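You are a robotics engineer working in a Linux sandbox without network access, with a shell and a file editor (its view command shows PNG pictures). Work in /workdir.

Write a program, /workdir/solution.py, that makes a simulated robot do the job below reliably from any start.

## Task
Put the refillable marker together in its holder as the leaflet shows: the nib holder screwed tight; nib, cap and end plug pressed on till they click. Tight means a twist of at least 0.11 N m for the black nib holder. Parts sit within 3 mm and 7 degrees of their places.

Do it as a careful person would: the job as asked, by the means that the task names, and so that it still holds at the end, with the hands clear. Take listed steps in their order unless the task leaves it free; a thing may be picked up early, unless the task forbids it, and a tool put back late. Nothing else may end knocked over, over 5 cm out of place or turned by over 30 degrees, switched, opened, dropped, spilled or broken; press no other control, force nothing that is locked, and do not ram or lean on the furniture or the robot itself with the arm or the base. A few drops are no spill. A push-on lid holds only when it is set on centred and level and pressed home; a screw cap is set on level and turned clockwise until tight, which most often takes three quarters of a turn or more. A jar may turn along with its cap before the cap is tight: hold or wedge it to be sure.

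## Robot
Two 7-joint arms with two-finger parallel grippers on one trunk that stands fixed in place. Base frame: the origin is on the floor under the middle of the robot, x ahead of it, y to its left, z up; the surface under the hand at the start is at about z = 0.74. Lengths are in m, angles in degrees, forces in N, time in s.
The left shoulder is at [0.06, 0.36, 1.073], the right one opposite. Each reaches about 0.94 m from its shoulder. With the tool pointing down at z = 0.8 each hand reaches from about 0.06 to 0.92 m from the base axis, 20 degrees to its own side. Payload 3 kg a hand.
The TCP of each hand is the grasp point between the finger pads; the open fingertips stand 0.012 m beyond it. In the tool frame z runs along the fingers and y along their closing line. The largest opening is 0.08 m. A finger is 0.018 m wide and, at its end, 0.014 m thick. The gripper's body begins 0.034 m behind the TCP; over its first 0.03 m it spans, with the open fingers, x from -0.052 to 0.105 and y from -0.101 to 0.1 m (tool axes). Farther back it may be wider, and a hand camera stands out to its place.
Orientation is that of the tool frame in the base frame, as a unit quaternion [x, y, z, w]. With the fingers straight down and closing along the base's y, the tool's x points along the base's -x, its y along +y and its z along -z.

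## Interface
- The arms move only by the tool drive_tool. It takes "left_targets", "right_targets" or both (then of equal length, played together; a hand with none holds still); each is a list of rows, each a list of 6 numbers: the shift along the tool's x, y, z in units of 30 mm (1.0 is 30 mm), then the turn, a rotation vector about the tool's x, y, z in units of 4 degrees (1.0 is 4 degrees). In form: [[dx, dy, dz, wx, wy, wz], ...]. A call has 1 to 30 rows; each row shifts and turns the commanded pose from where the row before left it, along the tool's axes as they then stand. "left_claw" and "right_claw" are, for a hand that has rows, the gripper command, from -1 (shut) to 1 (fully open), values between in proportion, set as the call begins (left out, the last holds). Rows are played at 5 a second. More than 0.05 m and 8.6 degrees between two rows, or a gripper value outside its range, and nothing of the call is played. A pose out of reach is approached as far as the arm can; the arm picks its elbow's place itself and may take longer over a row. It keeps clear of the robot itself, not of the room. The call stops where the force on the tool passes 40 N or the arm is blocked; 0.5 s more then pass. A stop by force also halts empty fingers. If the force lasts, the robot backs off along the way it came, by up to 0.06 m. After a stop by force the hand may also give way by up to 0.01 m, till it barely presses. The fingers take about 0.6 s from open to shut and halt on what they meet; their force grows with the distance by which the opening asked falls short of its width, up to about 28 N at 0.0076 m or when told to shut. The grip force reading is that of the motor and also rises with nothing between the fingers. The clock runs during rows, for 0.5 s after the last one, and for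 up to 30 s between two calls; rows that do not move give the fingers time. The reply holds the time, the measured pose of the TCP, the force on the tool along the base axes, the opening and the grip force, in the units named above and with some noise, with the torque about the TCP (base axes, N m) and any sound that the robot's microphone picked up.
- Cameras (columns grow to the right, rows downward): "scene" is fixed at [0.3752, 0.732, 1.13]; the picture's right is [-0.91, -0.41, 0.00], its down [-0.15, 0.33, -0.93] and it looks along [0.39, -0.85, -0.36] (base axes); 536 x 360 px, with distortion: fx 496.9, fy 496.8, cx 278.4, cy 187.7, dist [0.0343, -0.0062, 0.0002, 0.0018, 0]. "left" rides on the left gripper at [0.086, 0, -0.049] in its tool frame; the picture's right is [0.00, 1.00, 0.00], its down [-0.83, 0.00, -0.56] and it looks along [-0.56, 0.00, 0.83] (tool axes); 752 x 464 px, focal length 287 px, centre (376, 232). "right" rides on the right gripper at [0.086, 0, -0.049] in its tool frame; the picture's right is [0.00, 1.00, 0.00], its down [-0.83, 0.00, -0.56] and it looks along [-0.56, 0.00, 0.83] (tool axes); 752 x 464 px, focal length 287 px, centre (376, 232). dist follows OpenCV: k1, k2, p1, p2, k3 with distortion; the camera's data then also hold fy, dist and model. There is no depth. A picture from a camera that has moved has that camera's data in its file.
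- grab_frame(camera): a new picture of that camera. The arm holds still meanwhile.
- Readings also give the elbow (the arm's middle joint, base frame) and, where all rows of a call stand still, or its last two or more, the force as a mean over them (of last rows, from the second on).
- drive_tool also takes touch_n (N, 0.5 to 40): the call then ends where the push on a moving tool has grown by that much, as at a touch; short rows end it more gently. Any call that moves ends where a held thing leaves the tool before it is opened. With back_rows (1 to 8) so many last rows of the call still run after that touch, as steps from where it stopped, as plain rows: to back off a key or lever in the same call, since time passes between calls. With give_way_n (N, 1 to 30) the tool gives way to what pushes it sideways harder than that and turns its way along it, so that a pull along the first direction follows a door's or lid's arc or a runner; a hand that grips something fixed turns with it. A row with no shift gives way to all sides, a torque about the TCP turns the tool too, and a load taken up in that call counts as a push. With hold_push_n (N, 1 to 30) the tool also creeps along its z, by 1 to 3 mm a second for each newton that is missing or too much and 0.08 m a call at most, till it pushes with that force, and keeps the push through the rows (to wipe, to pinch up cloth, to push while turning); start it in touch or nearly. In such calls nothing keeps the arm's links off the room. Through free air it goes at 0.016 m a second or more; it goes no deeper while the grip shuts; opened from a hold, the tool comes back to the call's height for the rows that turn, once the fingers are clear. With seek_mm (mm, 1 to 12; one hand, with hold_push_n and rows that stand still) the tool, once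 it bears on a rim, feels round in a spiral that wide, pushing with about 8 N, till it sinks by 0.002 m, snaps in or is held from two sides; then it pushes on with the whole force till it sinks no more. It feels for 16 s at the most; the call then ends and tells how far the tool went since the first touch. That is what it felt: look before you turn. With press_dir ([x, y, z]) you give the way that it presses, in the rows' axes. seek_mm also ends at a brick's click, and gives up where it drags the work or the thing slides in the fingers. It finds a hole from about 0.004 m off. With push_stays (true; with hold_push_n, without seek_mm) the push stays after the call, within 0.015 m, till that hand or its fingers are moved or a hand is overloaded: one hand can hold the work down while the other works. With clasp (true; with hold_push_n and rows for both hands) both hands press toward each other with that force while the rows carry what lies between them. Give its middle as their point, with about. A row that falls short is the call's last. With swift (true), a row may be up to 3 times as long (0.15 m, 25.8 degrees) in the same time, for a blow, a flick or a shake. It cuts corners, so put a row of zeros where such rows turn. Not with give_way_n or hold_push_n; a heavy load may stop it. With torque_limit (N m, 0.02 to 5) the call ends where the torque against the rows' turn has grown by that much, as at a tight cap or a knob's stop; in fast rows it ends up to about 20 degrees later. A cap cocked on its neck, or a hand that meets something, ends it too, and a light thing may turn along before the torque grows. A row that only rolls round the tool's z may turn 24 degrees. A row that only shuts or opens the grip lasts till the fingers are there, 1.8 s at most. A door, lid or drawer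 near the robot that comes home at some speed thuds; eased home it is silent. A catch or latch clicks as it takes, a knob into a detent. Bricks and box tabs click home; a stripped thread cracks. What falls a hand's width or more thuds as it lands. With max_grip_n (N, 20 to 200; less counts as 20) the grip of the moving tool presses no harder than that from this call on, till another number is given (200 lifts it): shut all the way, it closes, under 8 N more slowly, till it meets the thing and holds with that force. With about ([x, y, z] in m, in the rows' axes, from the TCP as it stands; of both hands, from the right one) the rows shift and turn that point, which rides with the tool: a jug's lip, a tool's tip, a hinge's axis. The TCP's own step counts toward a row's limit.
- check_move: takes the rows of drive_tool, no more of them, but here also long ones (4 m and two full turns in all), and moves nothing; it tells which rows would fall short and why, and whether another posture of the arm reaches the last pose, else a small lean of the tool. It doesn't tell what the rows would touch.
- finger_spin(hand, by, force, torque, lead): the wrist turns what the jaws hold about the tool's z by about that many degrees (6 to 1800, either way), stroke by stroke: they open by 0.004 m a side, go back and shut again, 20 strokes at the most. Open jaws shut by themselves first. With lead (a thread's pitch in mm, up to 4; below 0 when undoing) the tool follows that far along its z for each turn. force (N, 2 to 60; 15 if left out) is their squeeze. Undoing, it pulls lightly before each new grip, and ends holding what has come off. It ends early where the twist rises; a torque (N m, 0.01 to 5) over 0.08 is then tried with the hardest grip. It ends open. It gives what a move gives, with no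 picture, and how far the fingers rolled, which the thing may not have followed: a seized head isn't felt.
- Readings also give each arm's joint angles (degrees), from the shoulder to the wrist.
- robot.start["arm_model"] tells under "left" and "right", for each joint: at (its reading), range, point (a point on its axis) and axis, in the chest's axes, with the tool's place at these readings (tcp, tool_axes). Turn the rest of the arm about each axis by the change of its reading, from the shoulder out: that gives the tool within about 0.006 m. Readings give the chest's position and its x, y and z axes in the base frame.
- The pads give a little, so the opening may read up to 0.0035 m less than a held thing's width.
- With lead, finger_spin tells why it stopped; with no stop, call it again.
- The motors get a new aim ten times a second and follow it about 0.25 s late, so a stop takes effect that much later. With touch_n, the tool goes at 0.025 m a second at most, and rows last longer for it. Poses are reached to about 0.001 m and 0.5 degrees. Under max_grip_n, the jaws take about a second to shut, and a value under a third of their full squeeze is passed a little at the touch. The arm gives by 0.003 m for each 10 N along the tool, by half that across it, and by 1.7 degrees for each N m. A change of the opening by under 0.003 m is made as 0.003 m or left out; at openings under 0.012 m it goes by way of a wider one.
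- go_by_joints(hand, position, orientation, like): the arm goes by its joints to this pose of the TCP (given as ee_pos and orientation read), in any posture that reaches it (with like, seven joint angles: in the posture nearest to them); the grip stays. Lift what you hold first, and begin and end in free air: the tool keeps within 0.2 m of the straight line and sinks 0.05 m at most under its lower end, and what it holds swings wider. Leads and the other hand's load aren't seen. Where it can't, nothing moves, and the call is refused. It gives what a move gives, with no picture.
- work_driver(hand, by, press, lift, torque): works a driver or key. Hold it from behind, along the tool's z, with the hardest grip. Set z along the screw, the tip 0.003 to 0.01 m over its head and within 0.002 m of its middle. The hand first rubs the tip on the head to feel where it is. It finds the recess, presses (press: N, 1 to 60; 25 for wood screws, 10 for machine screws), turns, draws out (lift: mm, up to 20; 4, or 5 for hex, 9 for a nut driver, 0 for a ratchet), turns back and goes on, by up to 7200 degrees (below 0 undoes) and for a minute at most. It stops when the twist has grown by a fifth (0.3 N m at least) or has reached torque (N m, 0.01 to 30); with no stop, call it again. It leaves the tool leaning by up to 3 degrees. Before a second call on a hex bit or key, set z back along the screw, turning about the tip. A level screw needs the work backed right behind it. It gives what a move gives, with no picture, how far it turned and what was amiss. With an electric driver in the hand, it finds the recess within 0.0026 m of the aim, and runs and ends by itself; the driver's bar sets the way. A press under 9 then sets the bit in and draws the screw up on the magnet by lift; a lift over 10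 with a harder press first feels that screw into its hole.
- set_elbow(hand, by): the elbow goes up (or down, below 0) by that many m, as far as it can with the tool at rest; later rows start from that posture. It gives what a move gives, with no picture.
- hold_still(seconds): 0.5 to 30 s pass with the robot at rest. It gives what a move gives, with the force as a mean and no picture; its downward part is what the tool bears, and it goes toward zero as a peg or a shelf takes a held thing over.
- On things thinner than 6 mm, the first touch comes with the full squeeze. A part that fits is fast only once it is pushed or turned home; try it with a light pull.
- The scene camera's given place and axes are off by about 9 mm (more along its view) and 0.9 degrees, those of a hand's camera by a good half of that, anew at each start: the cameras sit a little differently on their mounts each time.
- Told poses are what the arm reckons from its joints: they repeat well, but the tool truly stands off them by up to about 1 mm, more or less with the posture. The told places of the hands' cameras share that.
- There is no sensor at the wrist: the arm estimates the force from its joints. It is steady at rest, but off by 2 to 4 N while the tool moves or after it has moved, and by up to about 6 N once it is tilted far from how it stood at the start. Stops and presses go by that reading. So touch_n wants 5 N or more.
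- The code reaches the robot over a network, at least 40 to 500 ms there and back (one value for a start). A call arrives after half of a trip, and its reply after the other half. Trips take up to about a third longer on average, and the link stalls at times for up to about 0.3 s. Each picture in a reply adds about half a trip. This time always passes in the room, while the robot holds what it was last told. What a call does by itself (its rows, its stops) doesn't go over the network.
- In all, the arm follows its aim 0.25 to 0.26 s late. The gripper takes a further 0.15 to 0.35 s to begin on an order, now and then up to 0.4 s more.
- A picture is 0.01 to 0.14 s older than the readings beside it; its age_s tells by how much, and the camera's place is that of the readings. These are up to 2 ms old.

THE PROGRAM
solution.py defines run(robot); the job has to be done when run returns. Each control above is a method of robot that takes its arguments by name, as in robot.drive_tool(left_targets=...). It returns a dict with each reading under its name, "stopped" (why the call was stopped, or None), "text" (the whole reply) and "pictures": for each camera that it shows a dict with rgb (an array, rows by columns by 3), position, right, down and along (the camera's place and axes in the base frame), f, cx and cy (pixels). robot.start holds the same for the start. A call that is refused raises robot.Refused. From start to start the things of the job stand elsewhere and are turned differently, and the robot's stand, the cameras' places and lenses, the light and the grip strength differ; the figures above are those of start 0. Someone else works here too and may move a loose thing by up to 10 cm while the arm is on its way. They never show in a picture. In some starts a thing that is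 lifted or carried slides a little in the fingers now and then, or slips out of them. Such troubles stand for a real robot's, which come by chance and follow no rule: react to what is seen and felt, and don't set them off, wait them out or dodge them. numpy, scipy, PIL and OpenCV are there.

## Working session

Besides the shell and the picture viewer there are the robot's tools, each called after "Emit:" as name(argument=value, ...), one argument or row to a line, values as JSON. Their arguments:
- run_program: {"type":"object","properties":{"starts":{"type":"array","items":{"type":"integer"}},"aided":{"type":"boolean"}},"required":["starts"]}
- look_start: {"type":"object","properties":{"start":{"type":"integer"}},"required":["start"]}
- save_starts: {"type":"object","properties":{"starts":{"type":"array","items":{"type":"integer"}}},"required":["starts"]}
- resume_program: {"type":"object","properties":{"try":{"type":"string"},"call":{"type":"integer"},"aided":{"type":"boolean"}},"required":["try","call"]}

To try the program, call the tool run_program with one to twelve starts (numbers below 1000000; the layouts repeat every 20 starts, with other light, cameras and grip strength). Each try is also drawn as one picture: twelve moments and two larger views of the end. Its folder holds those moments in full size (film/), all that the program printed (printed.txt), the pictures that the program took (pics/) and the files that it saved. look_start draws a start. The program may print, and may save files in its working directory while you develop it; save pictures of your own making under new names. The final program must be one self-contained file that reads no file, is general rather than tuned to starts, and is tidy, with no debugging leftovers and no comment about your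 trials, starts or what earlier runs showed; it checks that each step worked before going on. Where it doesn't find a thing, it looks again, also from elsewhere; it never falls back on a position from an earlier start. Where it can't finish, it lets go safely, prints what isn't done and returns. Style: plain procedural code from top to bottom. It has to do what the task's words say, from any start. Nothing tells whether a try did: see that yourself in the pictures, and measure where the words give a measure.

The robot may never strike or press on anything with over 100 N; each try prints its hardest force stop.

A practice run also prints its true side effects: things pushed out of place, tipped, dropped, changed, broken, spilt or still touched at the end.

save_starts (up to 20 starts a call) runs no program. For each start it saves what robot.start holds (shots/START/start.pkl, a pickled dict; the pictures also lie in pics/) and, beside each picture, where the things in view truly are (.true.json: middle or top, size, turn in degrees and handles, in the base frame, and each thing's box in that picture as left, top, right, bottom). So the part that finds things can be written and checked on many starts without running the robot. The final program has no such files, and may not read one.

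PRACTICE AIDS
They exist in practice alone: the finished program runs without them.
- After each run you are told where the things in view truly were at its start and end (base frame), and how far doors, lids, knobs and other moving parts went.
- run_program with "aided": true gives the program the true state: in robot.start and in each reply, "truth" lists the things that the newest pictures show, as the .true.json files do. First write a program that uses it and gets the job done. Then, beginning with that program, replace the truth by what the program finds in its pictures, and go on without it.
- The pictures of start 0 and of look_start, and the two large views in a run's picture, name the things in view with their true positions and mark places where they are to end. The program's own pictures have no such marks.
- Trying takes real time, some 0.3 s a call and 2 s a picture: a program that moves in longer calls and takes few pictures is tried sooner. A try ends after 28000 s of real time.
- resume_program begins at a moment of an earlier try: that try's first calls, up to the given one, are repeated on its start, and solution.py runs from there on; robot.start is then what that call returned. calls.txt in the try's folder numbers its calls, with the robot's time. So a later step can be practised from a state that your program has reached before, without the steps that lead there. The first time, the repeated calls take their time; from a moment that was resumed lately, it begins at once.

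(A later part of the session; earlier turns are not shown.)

View /workdir/runs/010_start43/film.png

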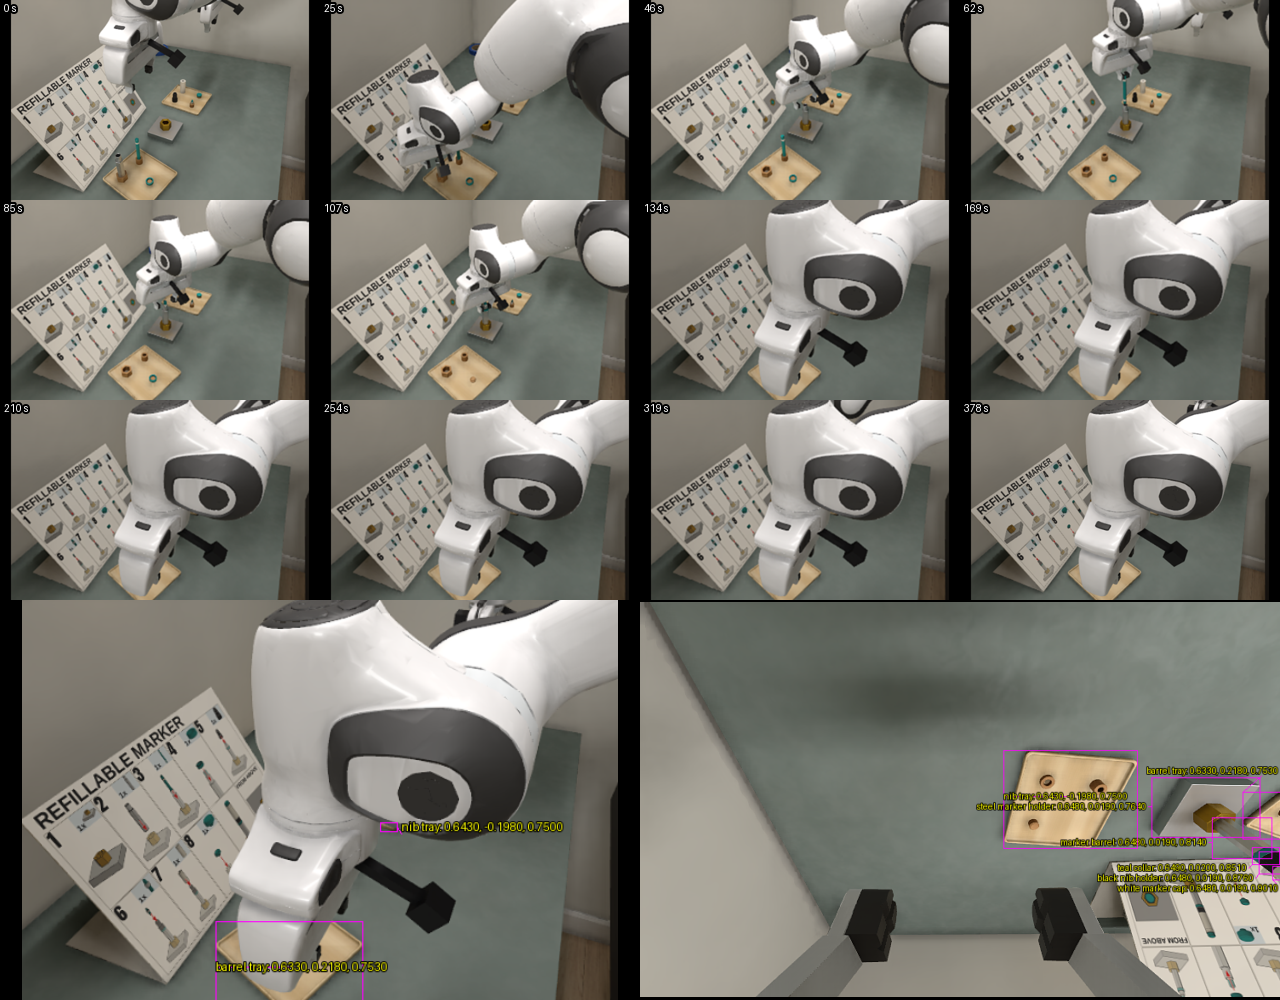

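```bash
cd /workdir; cat > dev/trace.py <<'EOF'
import sys,pickle,numpy as np
for d in sys.argv[1:]:
    L=pickle.load(open(d+'/log.pkl','rb'))
    K={}
    print('##',d)
    for e in L:
        for t in e['truth'] or []:
            n=t['name']
            if 'tray' in n or 'steel' in n or 'leaflet' in n:
                v=t['centre']+[t['yaw'],t['tilt']]
                if n in K and (np.abs(np.subtract(K[n][:3],v[:3])).max()>0.0015 or abs(K[n][3]-v[3])>1.5 or v[4]!=K[n][4]): print(e['tag'],n,K[n],'->',v); K[n]=v
                K.setdefault(n,v)
EOF
python3 dev/trace.py runs/010_start*; sed -n 1,12p runs/010_start43/printed.txt | cut -c1-200;  sed -n 21,30p runs/010_start43/printed.txt | cut -c1-200; for s in 5 17 22 43; do grep -E "^    rel" runs/010_start$s/printed.txt | awk '{ $1=""; print}' | sed 's/ \[/[/' | awk -F'[' '{if ($1!=p) printf "\n%s:", substr($1,1,14); p=$1; split($2,a,"]"); split(a[1],b," "); split(a[2],c," "); printf " (%s %s %s|%s)", b[1],b[2],b[3],c[1]}'; echo; done
```

```text
## runs/010_start17
felt nib:grip nib tray [0.689, -0.062, 0.75, -96.0, 0] -> [0.693, -0.061, 0.75, -96.0, 0]
## runs/010_start22
## runs/010_start43
marker barrel:high barrel tray [0.638, 0.235, 0.753, -104.0, 0] -> [0.633, 0.218, 0.753, -110.0, 0]
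## runs/010_start5
== marker barrel
lean 0 yaw -31.00000000000001 -44.0
settle4 l [686.3 261.8 825.6] [  0.    0.  -43.8] F [0.0, -0.4, -0.6] M [0.02, 0.11, 0.11] op 0.0518 0.1 t 25.9  
grip l [686.3 262.  825.5] [  0.    0.  -43.8] F [0.1, -0.4, -0.7] M [0.04, 0.11, 0.1] op 0.0198 32.0 t 28.2  
    rel marker barrel [  0.7   0.  -27.5] 0 -104.0
lift l [686.3 262.  865.6] [ -0.    0.1 -43.8] F [-0.4, -0.5, -1.7] M [-0.03, 0.03, -0.12] op 0.0198 32.1 t 30.0  
    rel marker barrel [  0.7   0.  -27.6] 1 -104.0
move l [685.9 261.8 903.7] [ -0.    0.1 -43.9] F [-0.7, -0.6, -2.2] M [-0.01, 0.07, -0.04] op 0.0198 32.1 t 31.3  
    rel marker barrel [  0.1   0.2 -27.7] 0 -104.0
move l [648.7  19.4 904.3] [  0.1   0.  -31.3] F [-1.0, 1.2, -0.9] M [-0.23, -0.15, -0.01] op 0.0198 32.2 t 33.8  
    rel marker barrel [  0.3  -0.4 -28.3] 0 -92.0
settle0 l [649.3  18.8 876.3] [  0.   -0.1 -31. ] F [0.2, 0.8, -1.8] M [-0.14, 0.02, 0.06] op 0.0198 32.0 t 35.1  
== teal ink cartridge
lean 0 yaw -30.068582821862446 -5.314013297851929
settle0 l [657.7 169.5 854.7] [ 0.2  0.  -5.3] F [-0.7, 1.2, -0.1] M [-0.19, 0.16, 0.05] op 0.0518 0.1 t 51.0  
grip l [657.5 169.4 854.7] [ 0.2  0.  -5.3] F [-0.3, 1.3, -0.6] M [-0.26, 0.06, 0.06] op 0.0102 32.2 t 52.8  
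    rel teal ink cartridge [  0.5  -0.4 -55.7] 0 -111.0
lift l [657.8 169.5 894.3] [ 0.2  0.  -5.3] F [-0.9, -0.6, -0.8] M [-0.1, -0.14, 0.09] op 0.0102 31.7 t 54.5  
    rel teal ink cartridge [  0.2   0.5 -55.3] 0 -111.0
move l [ 659.1  169.1 1012.2] [ 0.2  0.  -5.3] F [-0.9, -0.1, -0.8] M [-0.06, 0.12, -0.14] op 0.0102 31.6 t 56.3  
    rel teal ink cartridge [ -0.1  -0.1 -56.2] 0 -111.0
move l [ 647.9   18.7 1012.5] [ -0.1   0.1 -30.3] F [0.5, 1.4, 0.3] M [-0.04, 0.11, 0.01] op 0.0102 31.8 t 58.2  

 marker barrel: (1. 0.6 -27.8|0) (0. -0.1 -28.2|0) (0.3 0.1 -28.|0) (0.4 -0.4 -27.8|0) (0.6 -0.2 -28.6|0) (0.4 0.5 -27.9|0)
 teal ink cart: (-0.3 -0.1 -55.7|0) (0. 0.4 -55.5|0) (0.4 0. -55.8|0) (0.4 0. -55.9|0) (0.2 0.3 -55.6|0) (-0.3 0.6 -55.5|0)
 teal collar: (0.4 0.5 -6.3|1) (0.1 0.2 -6.3|1) (0.9 0.3 -5.7|1) (0.8 0.2 -6.8|1) (0.1 -0.2 -7.1|1) (0.2 -0.1 -6.9|0)
 black nib hol: (0.1 0. -8.8|0) (0.1 0.2 -8.5|0) (0.4 -0.1 -8.5|0) (0.5 0.1 -8.9|0) (-0.4 0.2 -8.6|1) (0. 0.2 -8.8|0)
 felt nib: (0.3 0.3 -11.3|0) (-0.3 0.4 -11.5|0) (-0.4 0.5 -11.3|0) (0.5 0.8 -11.3|0) (-0.3 -0.2 -11.4|0) (0.2 0.6 -11.8|0)
 white marker : (0.5 -0.4 -14.9|0) (0.6 -0.1 -14.4|0) (0.3 0.1 -14.8|0) (0.6 0.6 -15.5|0) (0.2 0.1 -14.9|0) (0.6 0.8 -15.3|0)
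 teal end plug: (0.2 0. -12.|0) (0.3 0. -12.|0) (1. 0.6 -12.4|0) (0.4 0.4 -12.7|0) (0.8 0.8 -12.2|0) (0.9 0.7 -12.5|0)

 marker barrel: (0.1 0.1 -27.2|0) (0.2 -0.4 -27.6|0) (0. 0.7 -27.|0) (0.5 -0.1 -28.2|0) (0.5 -0.3 -27.4|0) (0.1 0. -27.4|1)
 teal ink cart: (-0.5 0.2 -55.9|1) (-1.1 0.8 -56.1|0) (-1.2 0.5 -55.8|0) (-0.2 0.1 -56.1|0) (0.2 0.1 -55.9|0) (-0.9 1.1 -55.7|0)
 teal collar: (-0.2 0.7 -5.6|0) (-0.3 0.6 -5.2|0) (-0.5 1.1 -5.4|0) (0.1 0. -6.|0) (-0.1 0.4 -5.9|1) (0.2 0.5 -5.9|1)
 black nib hol: (-0.2 0.2 -13.5|0) (0.1 0.6 -13.3|0) (-0.4 0.5 -12.5|0) (0.4 0. -13.|1) (-0.1 0.3 -13.3|1) (-0.2 0.1 -13.1|0)
 felt nib: (3.5 0.7 -11.7|1) (3.2 0.5 -11.9|1) (4. 1.1 -12.2|1) (2.8 2.6 -12.|1) (3.1 2.6 -11.7|1) (2.8 2. -11.6|1)
 white marker : (-0.4 0.6 -15.2|0) (0. 0.6 -27.2|0) (0.1 0.3 -27.4|0) (0.2 0.7 -26.7|0) (0.3 -0.1 -27.|0) (0. 0.5 -27.2|0)
 teal end plug: (0.8 0.3 -11.7|0) (0.7 0.3 -11.3|0) (1.2 0.1 -11.9|0) (1.3 0.6 -11.7|0) (1.3 1. -11.2|0) (0.9 1.4 -12.|0)

 marker barrel: (0.6 0.1 -28.5|1) (0.7 -0.2 -28.7|1) (0.7 0.5 -29.1|1) (0.5 -0.4 -31.4|0) (0.1 -0.4 -31.1|0) (-0.3 -0.4 -30.9|0)
 teal ink cart: (0.1 -0.2 -55.8|0) (-0.1 -0.5 -55.5|0) (-0.5 0.1 -55.8|1) (-0.1 0.3 -56.8|0) (0.1 -0.4 -56.6|0) (-0.4 -0.4 -57.3|0)
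 teal collar: (0. -0.6 -5.5|0) (-0.4 -0.1 -6.3|1) (0.4 0.6 -5.5|1) (-0.5 -0.2 -5.9|0) (-0.1 -0.4 -5.8|0) (-0.6 -0.4 -5.9|0)
 black nib hol: (-0.2 -1. -9.7|0) (0.3 -0.4 -9.8|0) (-0.2 -0.7 -9.7|0) (0. -0.9 -9.7|0) (0.3 -0.2 -9.5|0) (-0.2 -0.5 -9.6|0)
 felt nib: (-0.2 -0.2 -11.3|0) (-0.7 -0.1 -11.1|0) (0.1 -0.3 -11.7|0) (-0.1 0. -12.|0) (0. -0.1 -11.2|0) (-0.3 -0.5 -11.4|0)
 white marker : (0. -0.4 -15.|0) (0.7 0.2 -14.6|0) (0. -0.2 -14.8|0) (0. -0.7 -15.|0) (0.2 -0.3 -14.5|0) (0. 0.3 -15.2|0)
 teal end plug: (0.1 -0.7 -11.4|0) (0.1 -0.1 -12.8|0) (0.3 -0.2 -12.6|0) (0.4 -0.5 -12.5|1) (-0.2 -0.2 -12.9|0) (0.5 -0.2 -13.|0)

 marker barrel: (0.7 0. -27.5|0) (0.7 0. -27.6|1) (0.1 0.2 -27.7|0) (0.3 -0.4 -28.3|0) (0.7 0.2 -28.3|0) (-0.1 -0.2 -27.4|0)
 teal ink cart: (0.5 -0.4 -55.7|0) (0.2 0.5 -55.3|0) (-0.1 -0.1 -56.2|0) (0.1 0.3 -55.5|0) (-0.6 -0.1 -55.4|0) (-0.2 -0.1 -56.|1)
 teal collar: (-0.1 -0.3 -6.1|0) (-0.3 -0.1 -5.5|0) (-0.4 0.3 -5.7|0) (-0.5 0.7 -6.|0) (0.1 0.2 -5.8|1) (0. 0. -5.9|1)
 black nib hol: (-0.4 -0.1 -8.7|0) (-0.6 -0.5 -8.3|0) (-0.6 -0.1 -8.6|0) (0.3 -0.1 -8.7|0) (0.1 -0.3 -8.8|0) (-0.5 0. -8.7|0)
 felt nib: (-0.3 -0.3 -10.4|0) (-0.4 -0.2 -10.5|0) (0.1 0. -10.3|0) (0.1 -0.1 -10.5|0) (0.1 0.1 -10.4|0) (0.1 0.3 -11.|0)
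 white marker : (-0.3 -0.4 -14.7|0) (-0.8 -0.5 -14.9|0) (-0.7 -0.6 -15.1|0) (0.1 -0.2 -14.3|1) (-0.8 -0.3 -14.4|0) (-0.5 -0.4 -15.1|0)
 teal end plug: (0.5 -0.6 -12.6|0) (0.9 0.2 -13.|0) (0.7 -0.1 -12.7|0) (0.7 -0.1 -12.3|1) (1. -0.1 -12.2|1) (0.7 0.2 -13.1|1)
```

```bash
cd /workdir && ls && ls dev runs && cat dev/base.py && cat dev/e9.py && cat dev/mont.py
```

```text
all_left.png
all_right.png
all_scene.png
dev
leaf.png
m1.png
m2.png
pics
runs
shots
solution.py
start0
dev:
base.py
e1.py
e2.py
e3.py
e4.py
e5.py
e6.py
e7.py
e8.py
e9.py
mont.py
trace.py

runs:
002_start1
003_start1
004_start1
005_start1
006_start1
007_start1
008_start1
009_start1
010_start17
010_start22
010_start43
010_start5
import numpy as np, cv2, pickle, time
from scipy.spatial.transform import Rotation as Rot

DOWN = np.array([[-1., 0, 0], [0, 1, 0], [0, 0, -1]])
S = {'cmd': {}}

def Rz(d): return Rot.from_euler('z', d, degrees=True).as_matrix()
def Ry(d): return Rot.from_euler('y', d, degrees=True).as_matrix()
def Rx(d): return Rot.from_euler('x', d, degrees=True).as_matrix()

def note(r):
    S['r'] = r
    return r

def pose(h):
    r = S['r']
    return np.array(r[h + '_ee_pos']), Rot.from_quat(r[h + '_orientation']).as_matrix()

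def rows_to(p0, R0, p1, R1, step=0.03, turn=7.0):
    rv = Rot.from_matrix(R0.T @ R1).as_rotvec()
    n = int(max(1, np.ceil(np.linalg.norm(p1 - p0) / step), np.ceil(np.degrees(np.linalg.norm(rv)) / turn)))
    rows = []
    for i in range(n):
        Ri = R0 @ Rot.from_rotvec(rv * i / n).as_matrix()
        rows.append(list(Ri.T @ (p1 - p0) / n / 0.03) + list(np.degrees(rv) / n / 4))
    return [[float(x) for x in r] for r in rows]

KNOWN = ('text', 'pictures', 'truth', 'time_s', 'chest position', 'chest axes', 'stopped')
def show(tag, h):
    r = S['r']
    p, R = pose(h)
    e = np.round(Rot.from_matrix(R @ DOWN.T).as_euler('xyz', degrees=True), 1)
    extra = {k: v for k, v in r.items() if k not in KNOWN and not k.startswith(('left', 'right', 'stop'))}
    print(tag, h[0], np.round(p * 1000, 1), e, 'F', r[h + '_force'], 'M', r[h + '_moment'], 'op', r[h + '_opening'], r[h + '_gripper_force'], 't', r['time_s'], (r['stopped'] or '')[:200].replace('the force on the tool changed by as much as was asked; the commanded pose now lies on the row\'s line, as far along as the tool got', 'TOUCH'), extra or '')

def move(robot, h, p, R=None, step=0.03, tag='move', **kw):
    p0, R0 = pose(h)
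    R = R0 if R is None else R
    p = np.array(p, float)
    rows = rows_to(p0, R0, p, R, step)
    while rows:
        r = note(robot.drive_tool(**{h + '_targets': rows[:30]}, **kw))
        rows = rows[30:]
        if r['stopped']: break
    if tag: show(tag, h)
    return r

def settle(robot, h, p, R=None, tol=0.0004, n=6, **kw):
    p = np.array(p, float)
    for i in range(n):
        move(robot, h, p, R, tag=None, **kw)
        e = pose(h)[0] - p
        if np.linalg.norm(e[:2]) < tol and abs(e[2]) < 0.001: break
    show(f'settle{i}', h)

def shift(robot, h, d, step=0.03, tag='shift', **kw):
    return move(robot, h, pose(h)[0] + d, None, step, tag, **kw)

def still(robot, h, n=1, tag='still', **kw):
    r = note(robot.drive_tool(**{h + '_targets': [[0] * 6] * n}, **kw))
    if r['stopped'] or 'hold_push_n' in kw or 'give_way_n' in kw: S['cmd'][h] = None
    show(tag, h)
    return r

def grip(robot, h, w, **kw):
    return still(robot, h, 1, 'grip', **{h + '_claw': w / 0.04 - 1}, **kw)

def snap(robot, cam, name):
    r = robot.grab_frame(camera=cam)
    r = dict(r); r['last'] = {k: v for k, v in S['r'].items() if k != 'pictures'}
    pickle.dump(r, open(name + '.pkl', 'wb'))
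    cv2.imwrite(name + '.png', r['pictures'][cam]['rgb'][:, :, ::-1])
    return r

def truth(r, name):
    for t in r['truth']:
        if t['name'] == name: return t
def tell(r, *names):
    for n in names:
        for t in r['truth']:
            if n in t['name'] and 'tray' not in t['name']: print('   truth', t['name'], t['centre'], t['yaw'], t['tilt'], t['foot_top_z'])
SH = {'left': np.array([0.06, 0.36, 1.073]), 'right': np.array([0.06, -0.36, 1.073])}
PARK = {'left': [0.50, 0.36, 1.02], 'right': [0.50, -0.36, 1.02]}
def ori(yaw, lean=0.): return Rz(yaw) @ Ry(-lean) @ DOWN
def stretch(h, p, R):
    w = np.array(p) - 0.207 * R[:, 2] - SH[h]
    a = w @ R[:, 2]
    return np.hypot(a, np.linalg.norm(w - a * R[:, 2]) - 0.088)
def radial(h, p): return np.degrees(np.arctan2(p[1] - SH[h][1], p[0] - SH[h][0]))
def lean_for(h, p, yaw):
    for l in range(0, 40, 2):
        if stretch(h, p, ori(yaw, l)) < 0.69: break
    return l
K = {}
LOG = []
def learn(r):
    for t in r.get('truth', []):
        n = t['name']
        K[n] = t
def pic(robot, h, tag):
    r = robot.grab_frame(camera=h)
    learn(r)
    P = dict(r['pictures'][h]); rgb = P.pop('rgb')
    P['png'] = cv2.imencode('.png', rgb)[1]
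    LOG.append(dict(tag=tag, hand=h, pic=P, truth=r['truth'], last={k: v for k, v in S['r'].items() if k not in ('pictures', 'truth', 'arm_model')}))
    return r
def C(n): return np.array(K[n]['centre'], float)
def rel(h, n):
    learn(S['r'])
    p, R = pose(h)
    print('    rel', n, np.round((C(n) - p) * 1000, 1), K[n]['tilt'], K[n]['yaw'])
def press(robot, h, xy, zgoal, fmax=30, snap=False):
    for k in range(40):
        p = pose(h)[0]
        d = np.r_[np.clip(xy - p[:2], -0.001, 0.001) * 0.7, -max(0.002, min(0.02, p[2] - zgoal - 0.002))]
        r = shift(robot, h, d, step=0.004, tag=None)
        if r.get('heard'): print('heard', r['heard'], r[h + '_force'])
        if r['stopped'] or r[h + '_force'][2] > fmax or (snap and r.get('heard')): break
    show(f'press{k} goal {zgoal:.4f}', h)

HOLD = 'steel marker holder'
PARTS = [('marker barrel', 'left', 0.745, 0.081, 0.762, 0.788), ('teal ink cartridge', 'left', 0.745, 0.110, 0.774, 0.867), ('teal collar', 'left', 0.750, 0.010, 0.847, 0.882),
         ('black nib holder', 'right', 0.745, 0.030, 0.861, 0.882), ('felt nib', 'right', 0.747, 0.028, 0.883, 0.897), ('white marker cap', 'right', 0.745, 0.045, 0.871, 0.917), ('teal end plug', 'right', 0.747, 0.019, 0.926, 0.931)]
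def run(robot):
    try: job(robot)
    finally: pickle.dump(LOG, open('log.pkl', 'wb'))
def job(robot):
    note(robot.start); learn(robot.start)
    move(robot, 'left', PARK['left'], DOWN, tag=None); move(robot, 'right', PARK['right'], DOWN, tag=None)
    cur = None
    for name, h, z0, up, z1, top in PARTS:
        print('==', name)
        sgn = 1 if h == 'left' else -1
        if h != cur:
            if cur: move(robot, cur, PARK[cur], DOWN, tag=None)
            cur = h
            move(robot, h, [0.60, 0.12 * sgn, 1.03], DOWN, tag=None, **{h + '_claw': 1.0})
            pic(robot, h, 'survey')
            if h == 'left':
                H = C(HOLD); y0 = radial(h, H)
                for i, (dy, ln, z) in enumerate([(0, 10, 0.90), (40, 10, 0.89), (-40, 10, 0.89), (0, 35, 0.90)]):
                    ln = max(ln, lean_for(h, [H[0], H[1], z], y0 + dy))
                    move(robot, h, [H[0], H[1], z], ori(y0 + dy, ln), tag=None)
                    pic(robot, h, f'cal{i}')
        H = C(HOLD)
        yaw = radial(h, H)
        if name == 'marker barrel': yaw += (K[HOLD]['yaw'] - yaw + 30) % 60 - 30
        lean = lean_for(h, [H[0], H[1], top + up + 0.03], yaw + (0 if name != 'black nib holder' else 30))
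        c = C(name); py = radial(h, c) * 0.3
        if name == 'marker barrel': py = K[name]['yaw'] + 60 if K[name]['yaw'] > -105 else K[name]['yaw'] + 120
        lean = max(lean, lean_for(h, [c[0], c[1], top + up + 0.03], py))
        print('lean', lean, 'yaw', yaw, py)
        for attempt in range(3):
            c = C(name)
            move(robot, h, [pose(h)[0][0], pose(h)[0][1], max(pose(h)[0][2], top + 0.04)], tag=None)
            move(robot, h, [c[0], c[1], max(top + 0.04, 0.9)], ori(py, lean), tag=None, **{h + '_claw': 0.3})
            move(robot, h, [c[0], c[1], z0 + up + 0.06], ori(py, lean), tag=None)
            pic(robot, h, name + ':above')
            if np.linalg.norm(C(name) - c) < 0.004: break
            print('!!! MOVED', name, c, C(name))
        c = C(name)
        settle(robot, h, [c[0], c[1], z0 + up], ori(py, lean), tol=0.0006)
        pic(robot, h, name + ':pre')
        if np.linalg.norm(C(name) - c) > 0.004: print('!!! MOVED late', name, c, C(name)); return
        grip(robot, h, 0); rel(h, name)
        pic(robot, h, name + ':grip')
        shift(robot, h, [0, 0, 0.04], step=0.012, tag='lift'); rel(h, name)
        pic(robot, h, name + ':lift')
        move(robot, h, [c[0], c[1], top + up + 0.035]); rel(h, name)
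        move(robot, h, [H[0], H[1], top + up + 0.035], ori(yaw, lean)); rel(h, name)
        pic(robot, h, name + ':high')
        if S['r'][h + '_opening'] < 0.004:
            print('!!! DROPPED', name); move(robot, h, [0.60, 0.12 * sgn, 1.03], DOWN, tag=None, **{h + '_claw': 1.0}); pic(robot, h, 'dropped'); print(K[name]); return
        if np.linalg.norm(C(HOLD) - H) > 0.004:
            print('!!! MOVED holder', H, C(HOLD), K[HOLD]['yaw']); H = C(HOLD)
            if name == 'marker barrel': yaw += (K[HOLD]['yaw'] - yaw + 30) % 60 - 30
            move(robot, h, [H[0], H[1], top + up + 0.035], ori(yaw, lean))
        off = (C(name) - pose(h)[0])[:2]
        xy = H[:2] - off * (np.linalg.norm(off) > 0.0012)
        up = pose(h)[0][2] - K[name]['foot_top_z'][0]
        settle(robot, h, [xy[0], xy[1], top + up + 0.008], ori(yaw, lean)); rel(h, name)
        pic(robot, h, name + ':over')
        move(robot, h, [xy[0], xy[1], z1 + up - 0.004], step=0.005, touch_n=6, tag='down'); rel(h, name)
        print('    foot', K[name]['foot_top_z'][0], 'home', z1)
        pic(robot, h, name + ':touch')
        if name == 'black nib holder':
            press(robot, h, xy, z1 + up, 4)
            half = 50 if lean == 0 else 30
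            z = pose(h)[0][2]
            ya = yaw
            for k in range(26):
                p0, R0 = pose(h)
                yb = yaw - half
                z -= (ya - yb) / 360 * 0.002
                r = move(robot, h, [xy[0], xy[1], z], ori(yb, lean), torque_limit=0.15, tag='turn'); learn(r)
                print('    foot', K[name]['foot_top_z'][0], K[name]['yaw'], K['marker barrel']['yaw'], K[HOLD]['yaw'])
                done = r['stopped'] and K[name]['foot_top_z'][0] < 0.8556
                if done: still(robot, h, 3, tag='tight')
                still(robot, h, 1, tag=None, **{h + '_claw': 0.032 / 0.04 - 1})
                if done: still(robot, h, 3, tag='loose'); break
                ya = yaw + half
                z = max(z, 0.855 + up)
                move(robot, h, [xy[0], xy[1], z], ori(ya, lean), tag=None)
                still(robot, h, 1, tag=None, **{h + '_claw': -1})
        else:
            press(robot, h, xy, z1 + up, {'marker barrel': 8, 'teal collar': 15}.get(name, 30), name in ('felt nib', 'white marker cap', 'teal end plug'))
        learn(S['r']); print('    foot', K[name]['foot_top_z'][0], 'home', z1, 'tilt', K[name]['tilt'])
        pic(robot, h, name + ':home')
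        shift(robot, h, [0, 0, max(0, S['r'][h + '_force'][2] - 2) * 0.0005], tag=None)
        still(robot, h, 1, tag=None, **{h + '_claw': 0.3})
        shift(robot, h, [0, 0, 0.04], tag=None)
        pic(robot, h, name + ':rel')
        print('    foot', K[name]['foot_top_z'][0], 'home', z1, 'tilt', K[name]['tilt'])
        if abs(K[name]['foot_top_z'][0] - z1 + (0.006 if name == 'black nib holder' else 0)) > 0.0015: print('!!! FAILED', name); return
    move(robot, cur, PARK[cur], DOWN, tag=None)
    print('DONE')
import sys
from PIL import Image, ImageDraw
def mont(files, out, cols=3, crop=None, scale=1.0, rot=True):
    ims=[]
    for f in files:
        im=Image.open(f).convert('RGB')
        if crop: im=im.crop(crop)
        if rot: im=im.rotate(180)
        im=im.resize((int(im.width*scale),int(im.height*scale)),Image.LANCZOS)
        ImageDraw.Draw(im).text((3,3),f.split('/')[-2][:12]+'/'+f.split('/')[-1],fill=(255,255,0))
        ims.append(im)
    w=max(i.width for i in ims);h=max(i.height for i in ims)
    W=Image.new('RGB',(w*cols,h*((len(ims)+cols-1)//cols)))
    for i,im in enumerate(ims): W.paste(im,((i%cols)*w,(i//cols)*h))
    W.save(out)
```

View /workdir/start0/pics/000_left.png

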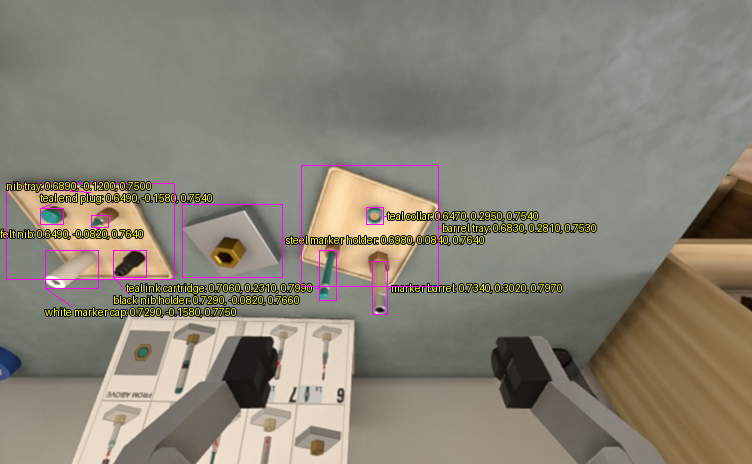

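```bash
cd /workdir && cat > dev/dump.py <<'EOF'
import pickle, sys, cv2, numpy as np
def load(d): return pickle.load(open(d + '/log.pkl', 'rb'))
def rgb(e): return cv2.imdecode(e['pic']['png'], 1)
def sheet(entries, out, cols=3, crop=None, scale=1.0):
    ims = []
    for e in entries:
        im = rgb(e) if 'pic' in e else e['im']
        if crop: im = im[crop[1]:crop[3], crop[0]:crop[2]]
        im = cv2.resize(im, None, fx=scale, fy=scale, interpolation=cv2.INTER_CUBIC if scale > 1 else cv2.INTER_AREA)
        im = np.ascontiguousarray(im[:, :, ::-1])
        cv2.putText(im, e['tag'], (3, 12), 0, 0.45, (0, 255, 255), 1)
        ims.append(im)
    h, w = ims[0].shape[:2]
    W = np.zeros((h * ((len(ims) + cols - 1) // cols), w * cols, 3), np.uint8)
    for i, im in enumerate(ims): W[i // cols * h:i // cols * h + h, i % cols * w:i % cols * w + w] = im
    cv2.imwrite(out, W)
EOF
python -c "
import sys; sys.path.insert(0,'dev')
from dump import *
L=load('runs/010_start22')
print([e['tag'] for e in L])
sheet([e for e in L if e['tag'] in ('survey','cal0','cal1','cal2','cal3')],'m1.png',2)
sheet([e for e in L if e['tag'].endswith(':above')],'m2.png',2)
"; ls runs/010_start22 runs/010_start22/film | head -40
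```

```text
['survey', 'cal0', 'cal1', 'cal2', 'cal3', 'marker barrel:above', 'marker barrel:pre', 'marker barrel:grip', 'marker barrel:lift', 'marker barrel:high', 'marker barrel:over', 'marker barrel:touch', 'marker barrel:home', 'marker barrel:rel', 'teal ink cartridge:above', 'teal ink cartridge:pre', 'teal ink cartridge:grip', 'teal ink cartridge:lift', 'teal ink cartridge:high', 'teal ink cartridge:over', 'teal ink cartridge:touch', 'teal ink cartridge:home', 'teal ink cartridge:rel', 'teal collar:above', 'teal collar:pre', 'teal collar:grip', 'teal collar:lift', 'teal collar:high', 'teal collar:over', 'teal collar:touch', 'teal collar:home', 'teal collar:rel', 'survey', 'black nib holder:above', 'black nib holder:pre', 'black nib holder:grip', 'black nib holder:lift', 'black nib holder:high', 'black nib holder:over', 'black nib holder:touch', 'black nib holder:home', 'black nib holder:rel', 'felt nib:above', 'felt nib:pre', 'felt nib:grip', 'felt nib:lift', 'felt nib:high', 'felt nib:over', 'felt nib:touch', 'felt nib:home', 'felt nib:rel', 'white marker cap:above', 'white marker cap:pre', 'white marker cap:grip', 'white marker cap:lift', 'white marker cap:high', 'white marker cap:over', 'white marker cap:touch', 'white marker cap:home', 'white marker cap:rel', 'teal end plug:above', 'teal end plug:pre', 'teal end plug:grip', 'teal end plug:lift', 'teal end plug:high', 'teal end plug:over', 'teal end plug:touch', 'teal end plug:home', 'teal end plug:rel']
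runs/010_start22:
calls.txt
film
film.png
log.pkl
pics
printed.txt
solution.py

runs/010_start22/film:
00_0s.png
01_26s.png
02_45s.png
03_70s.png
04_94s.png
05_112s.png
06_142s.png
07_170s.png
08_213s.png
09_268s.png
10_317s.png
11_386s.png
```

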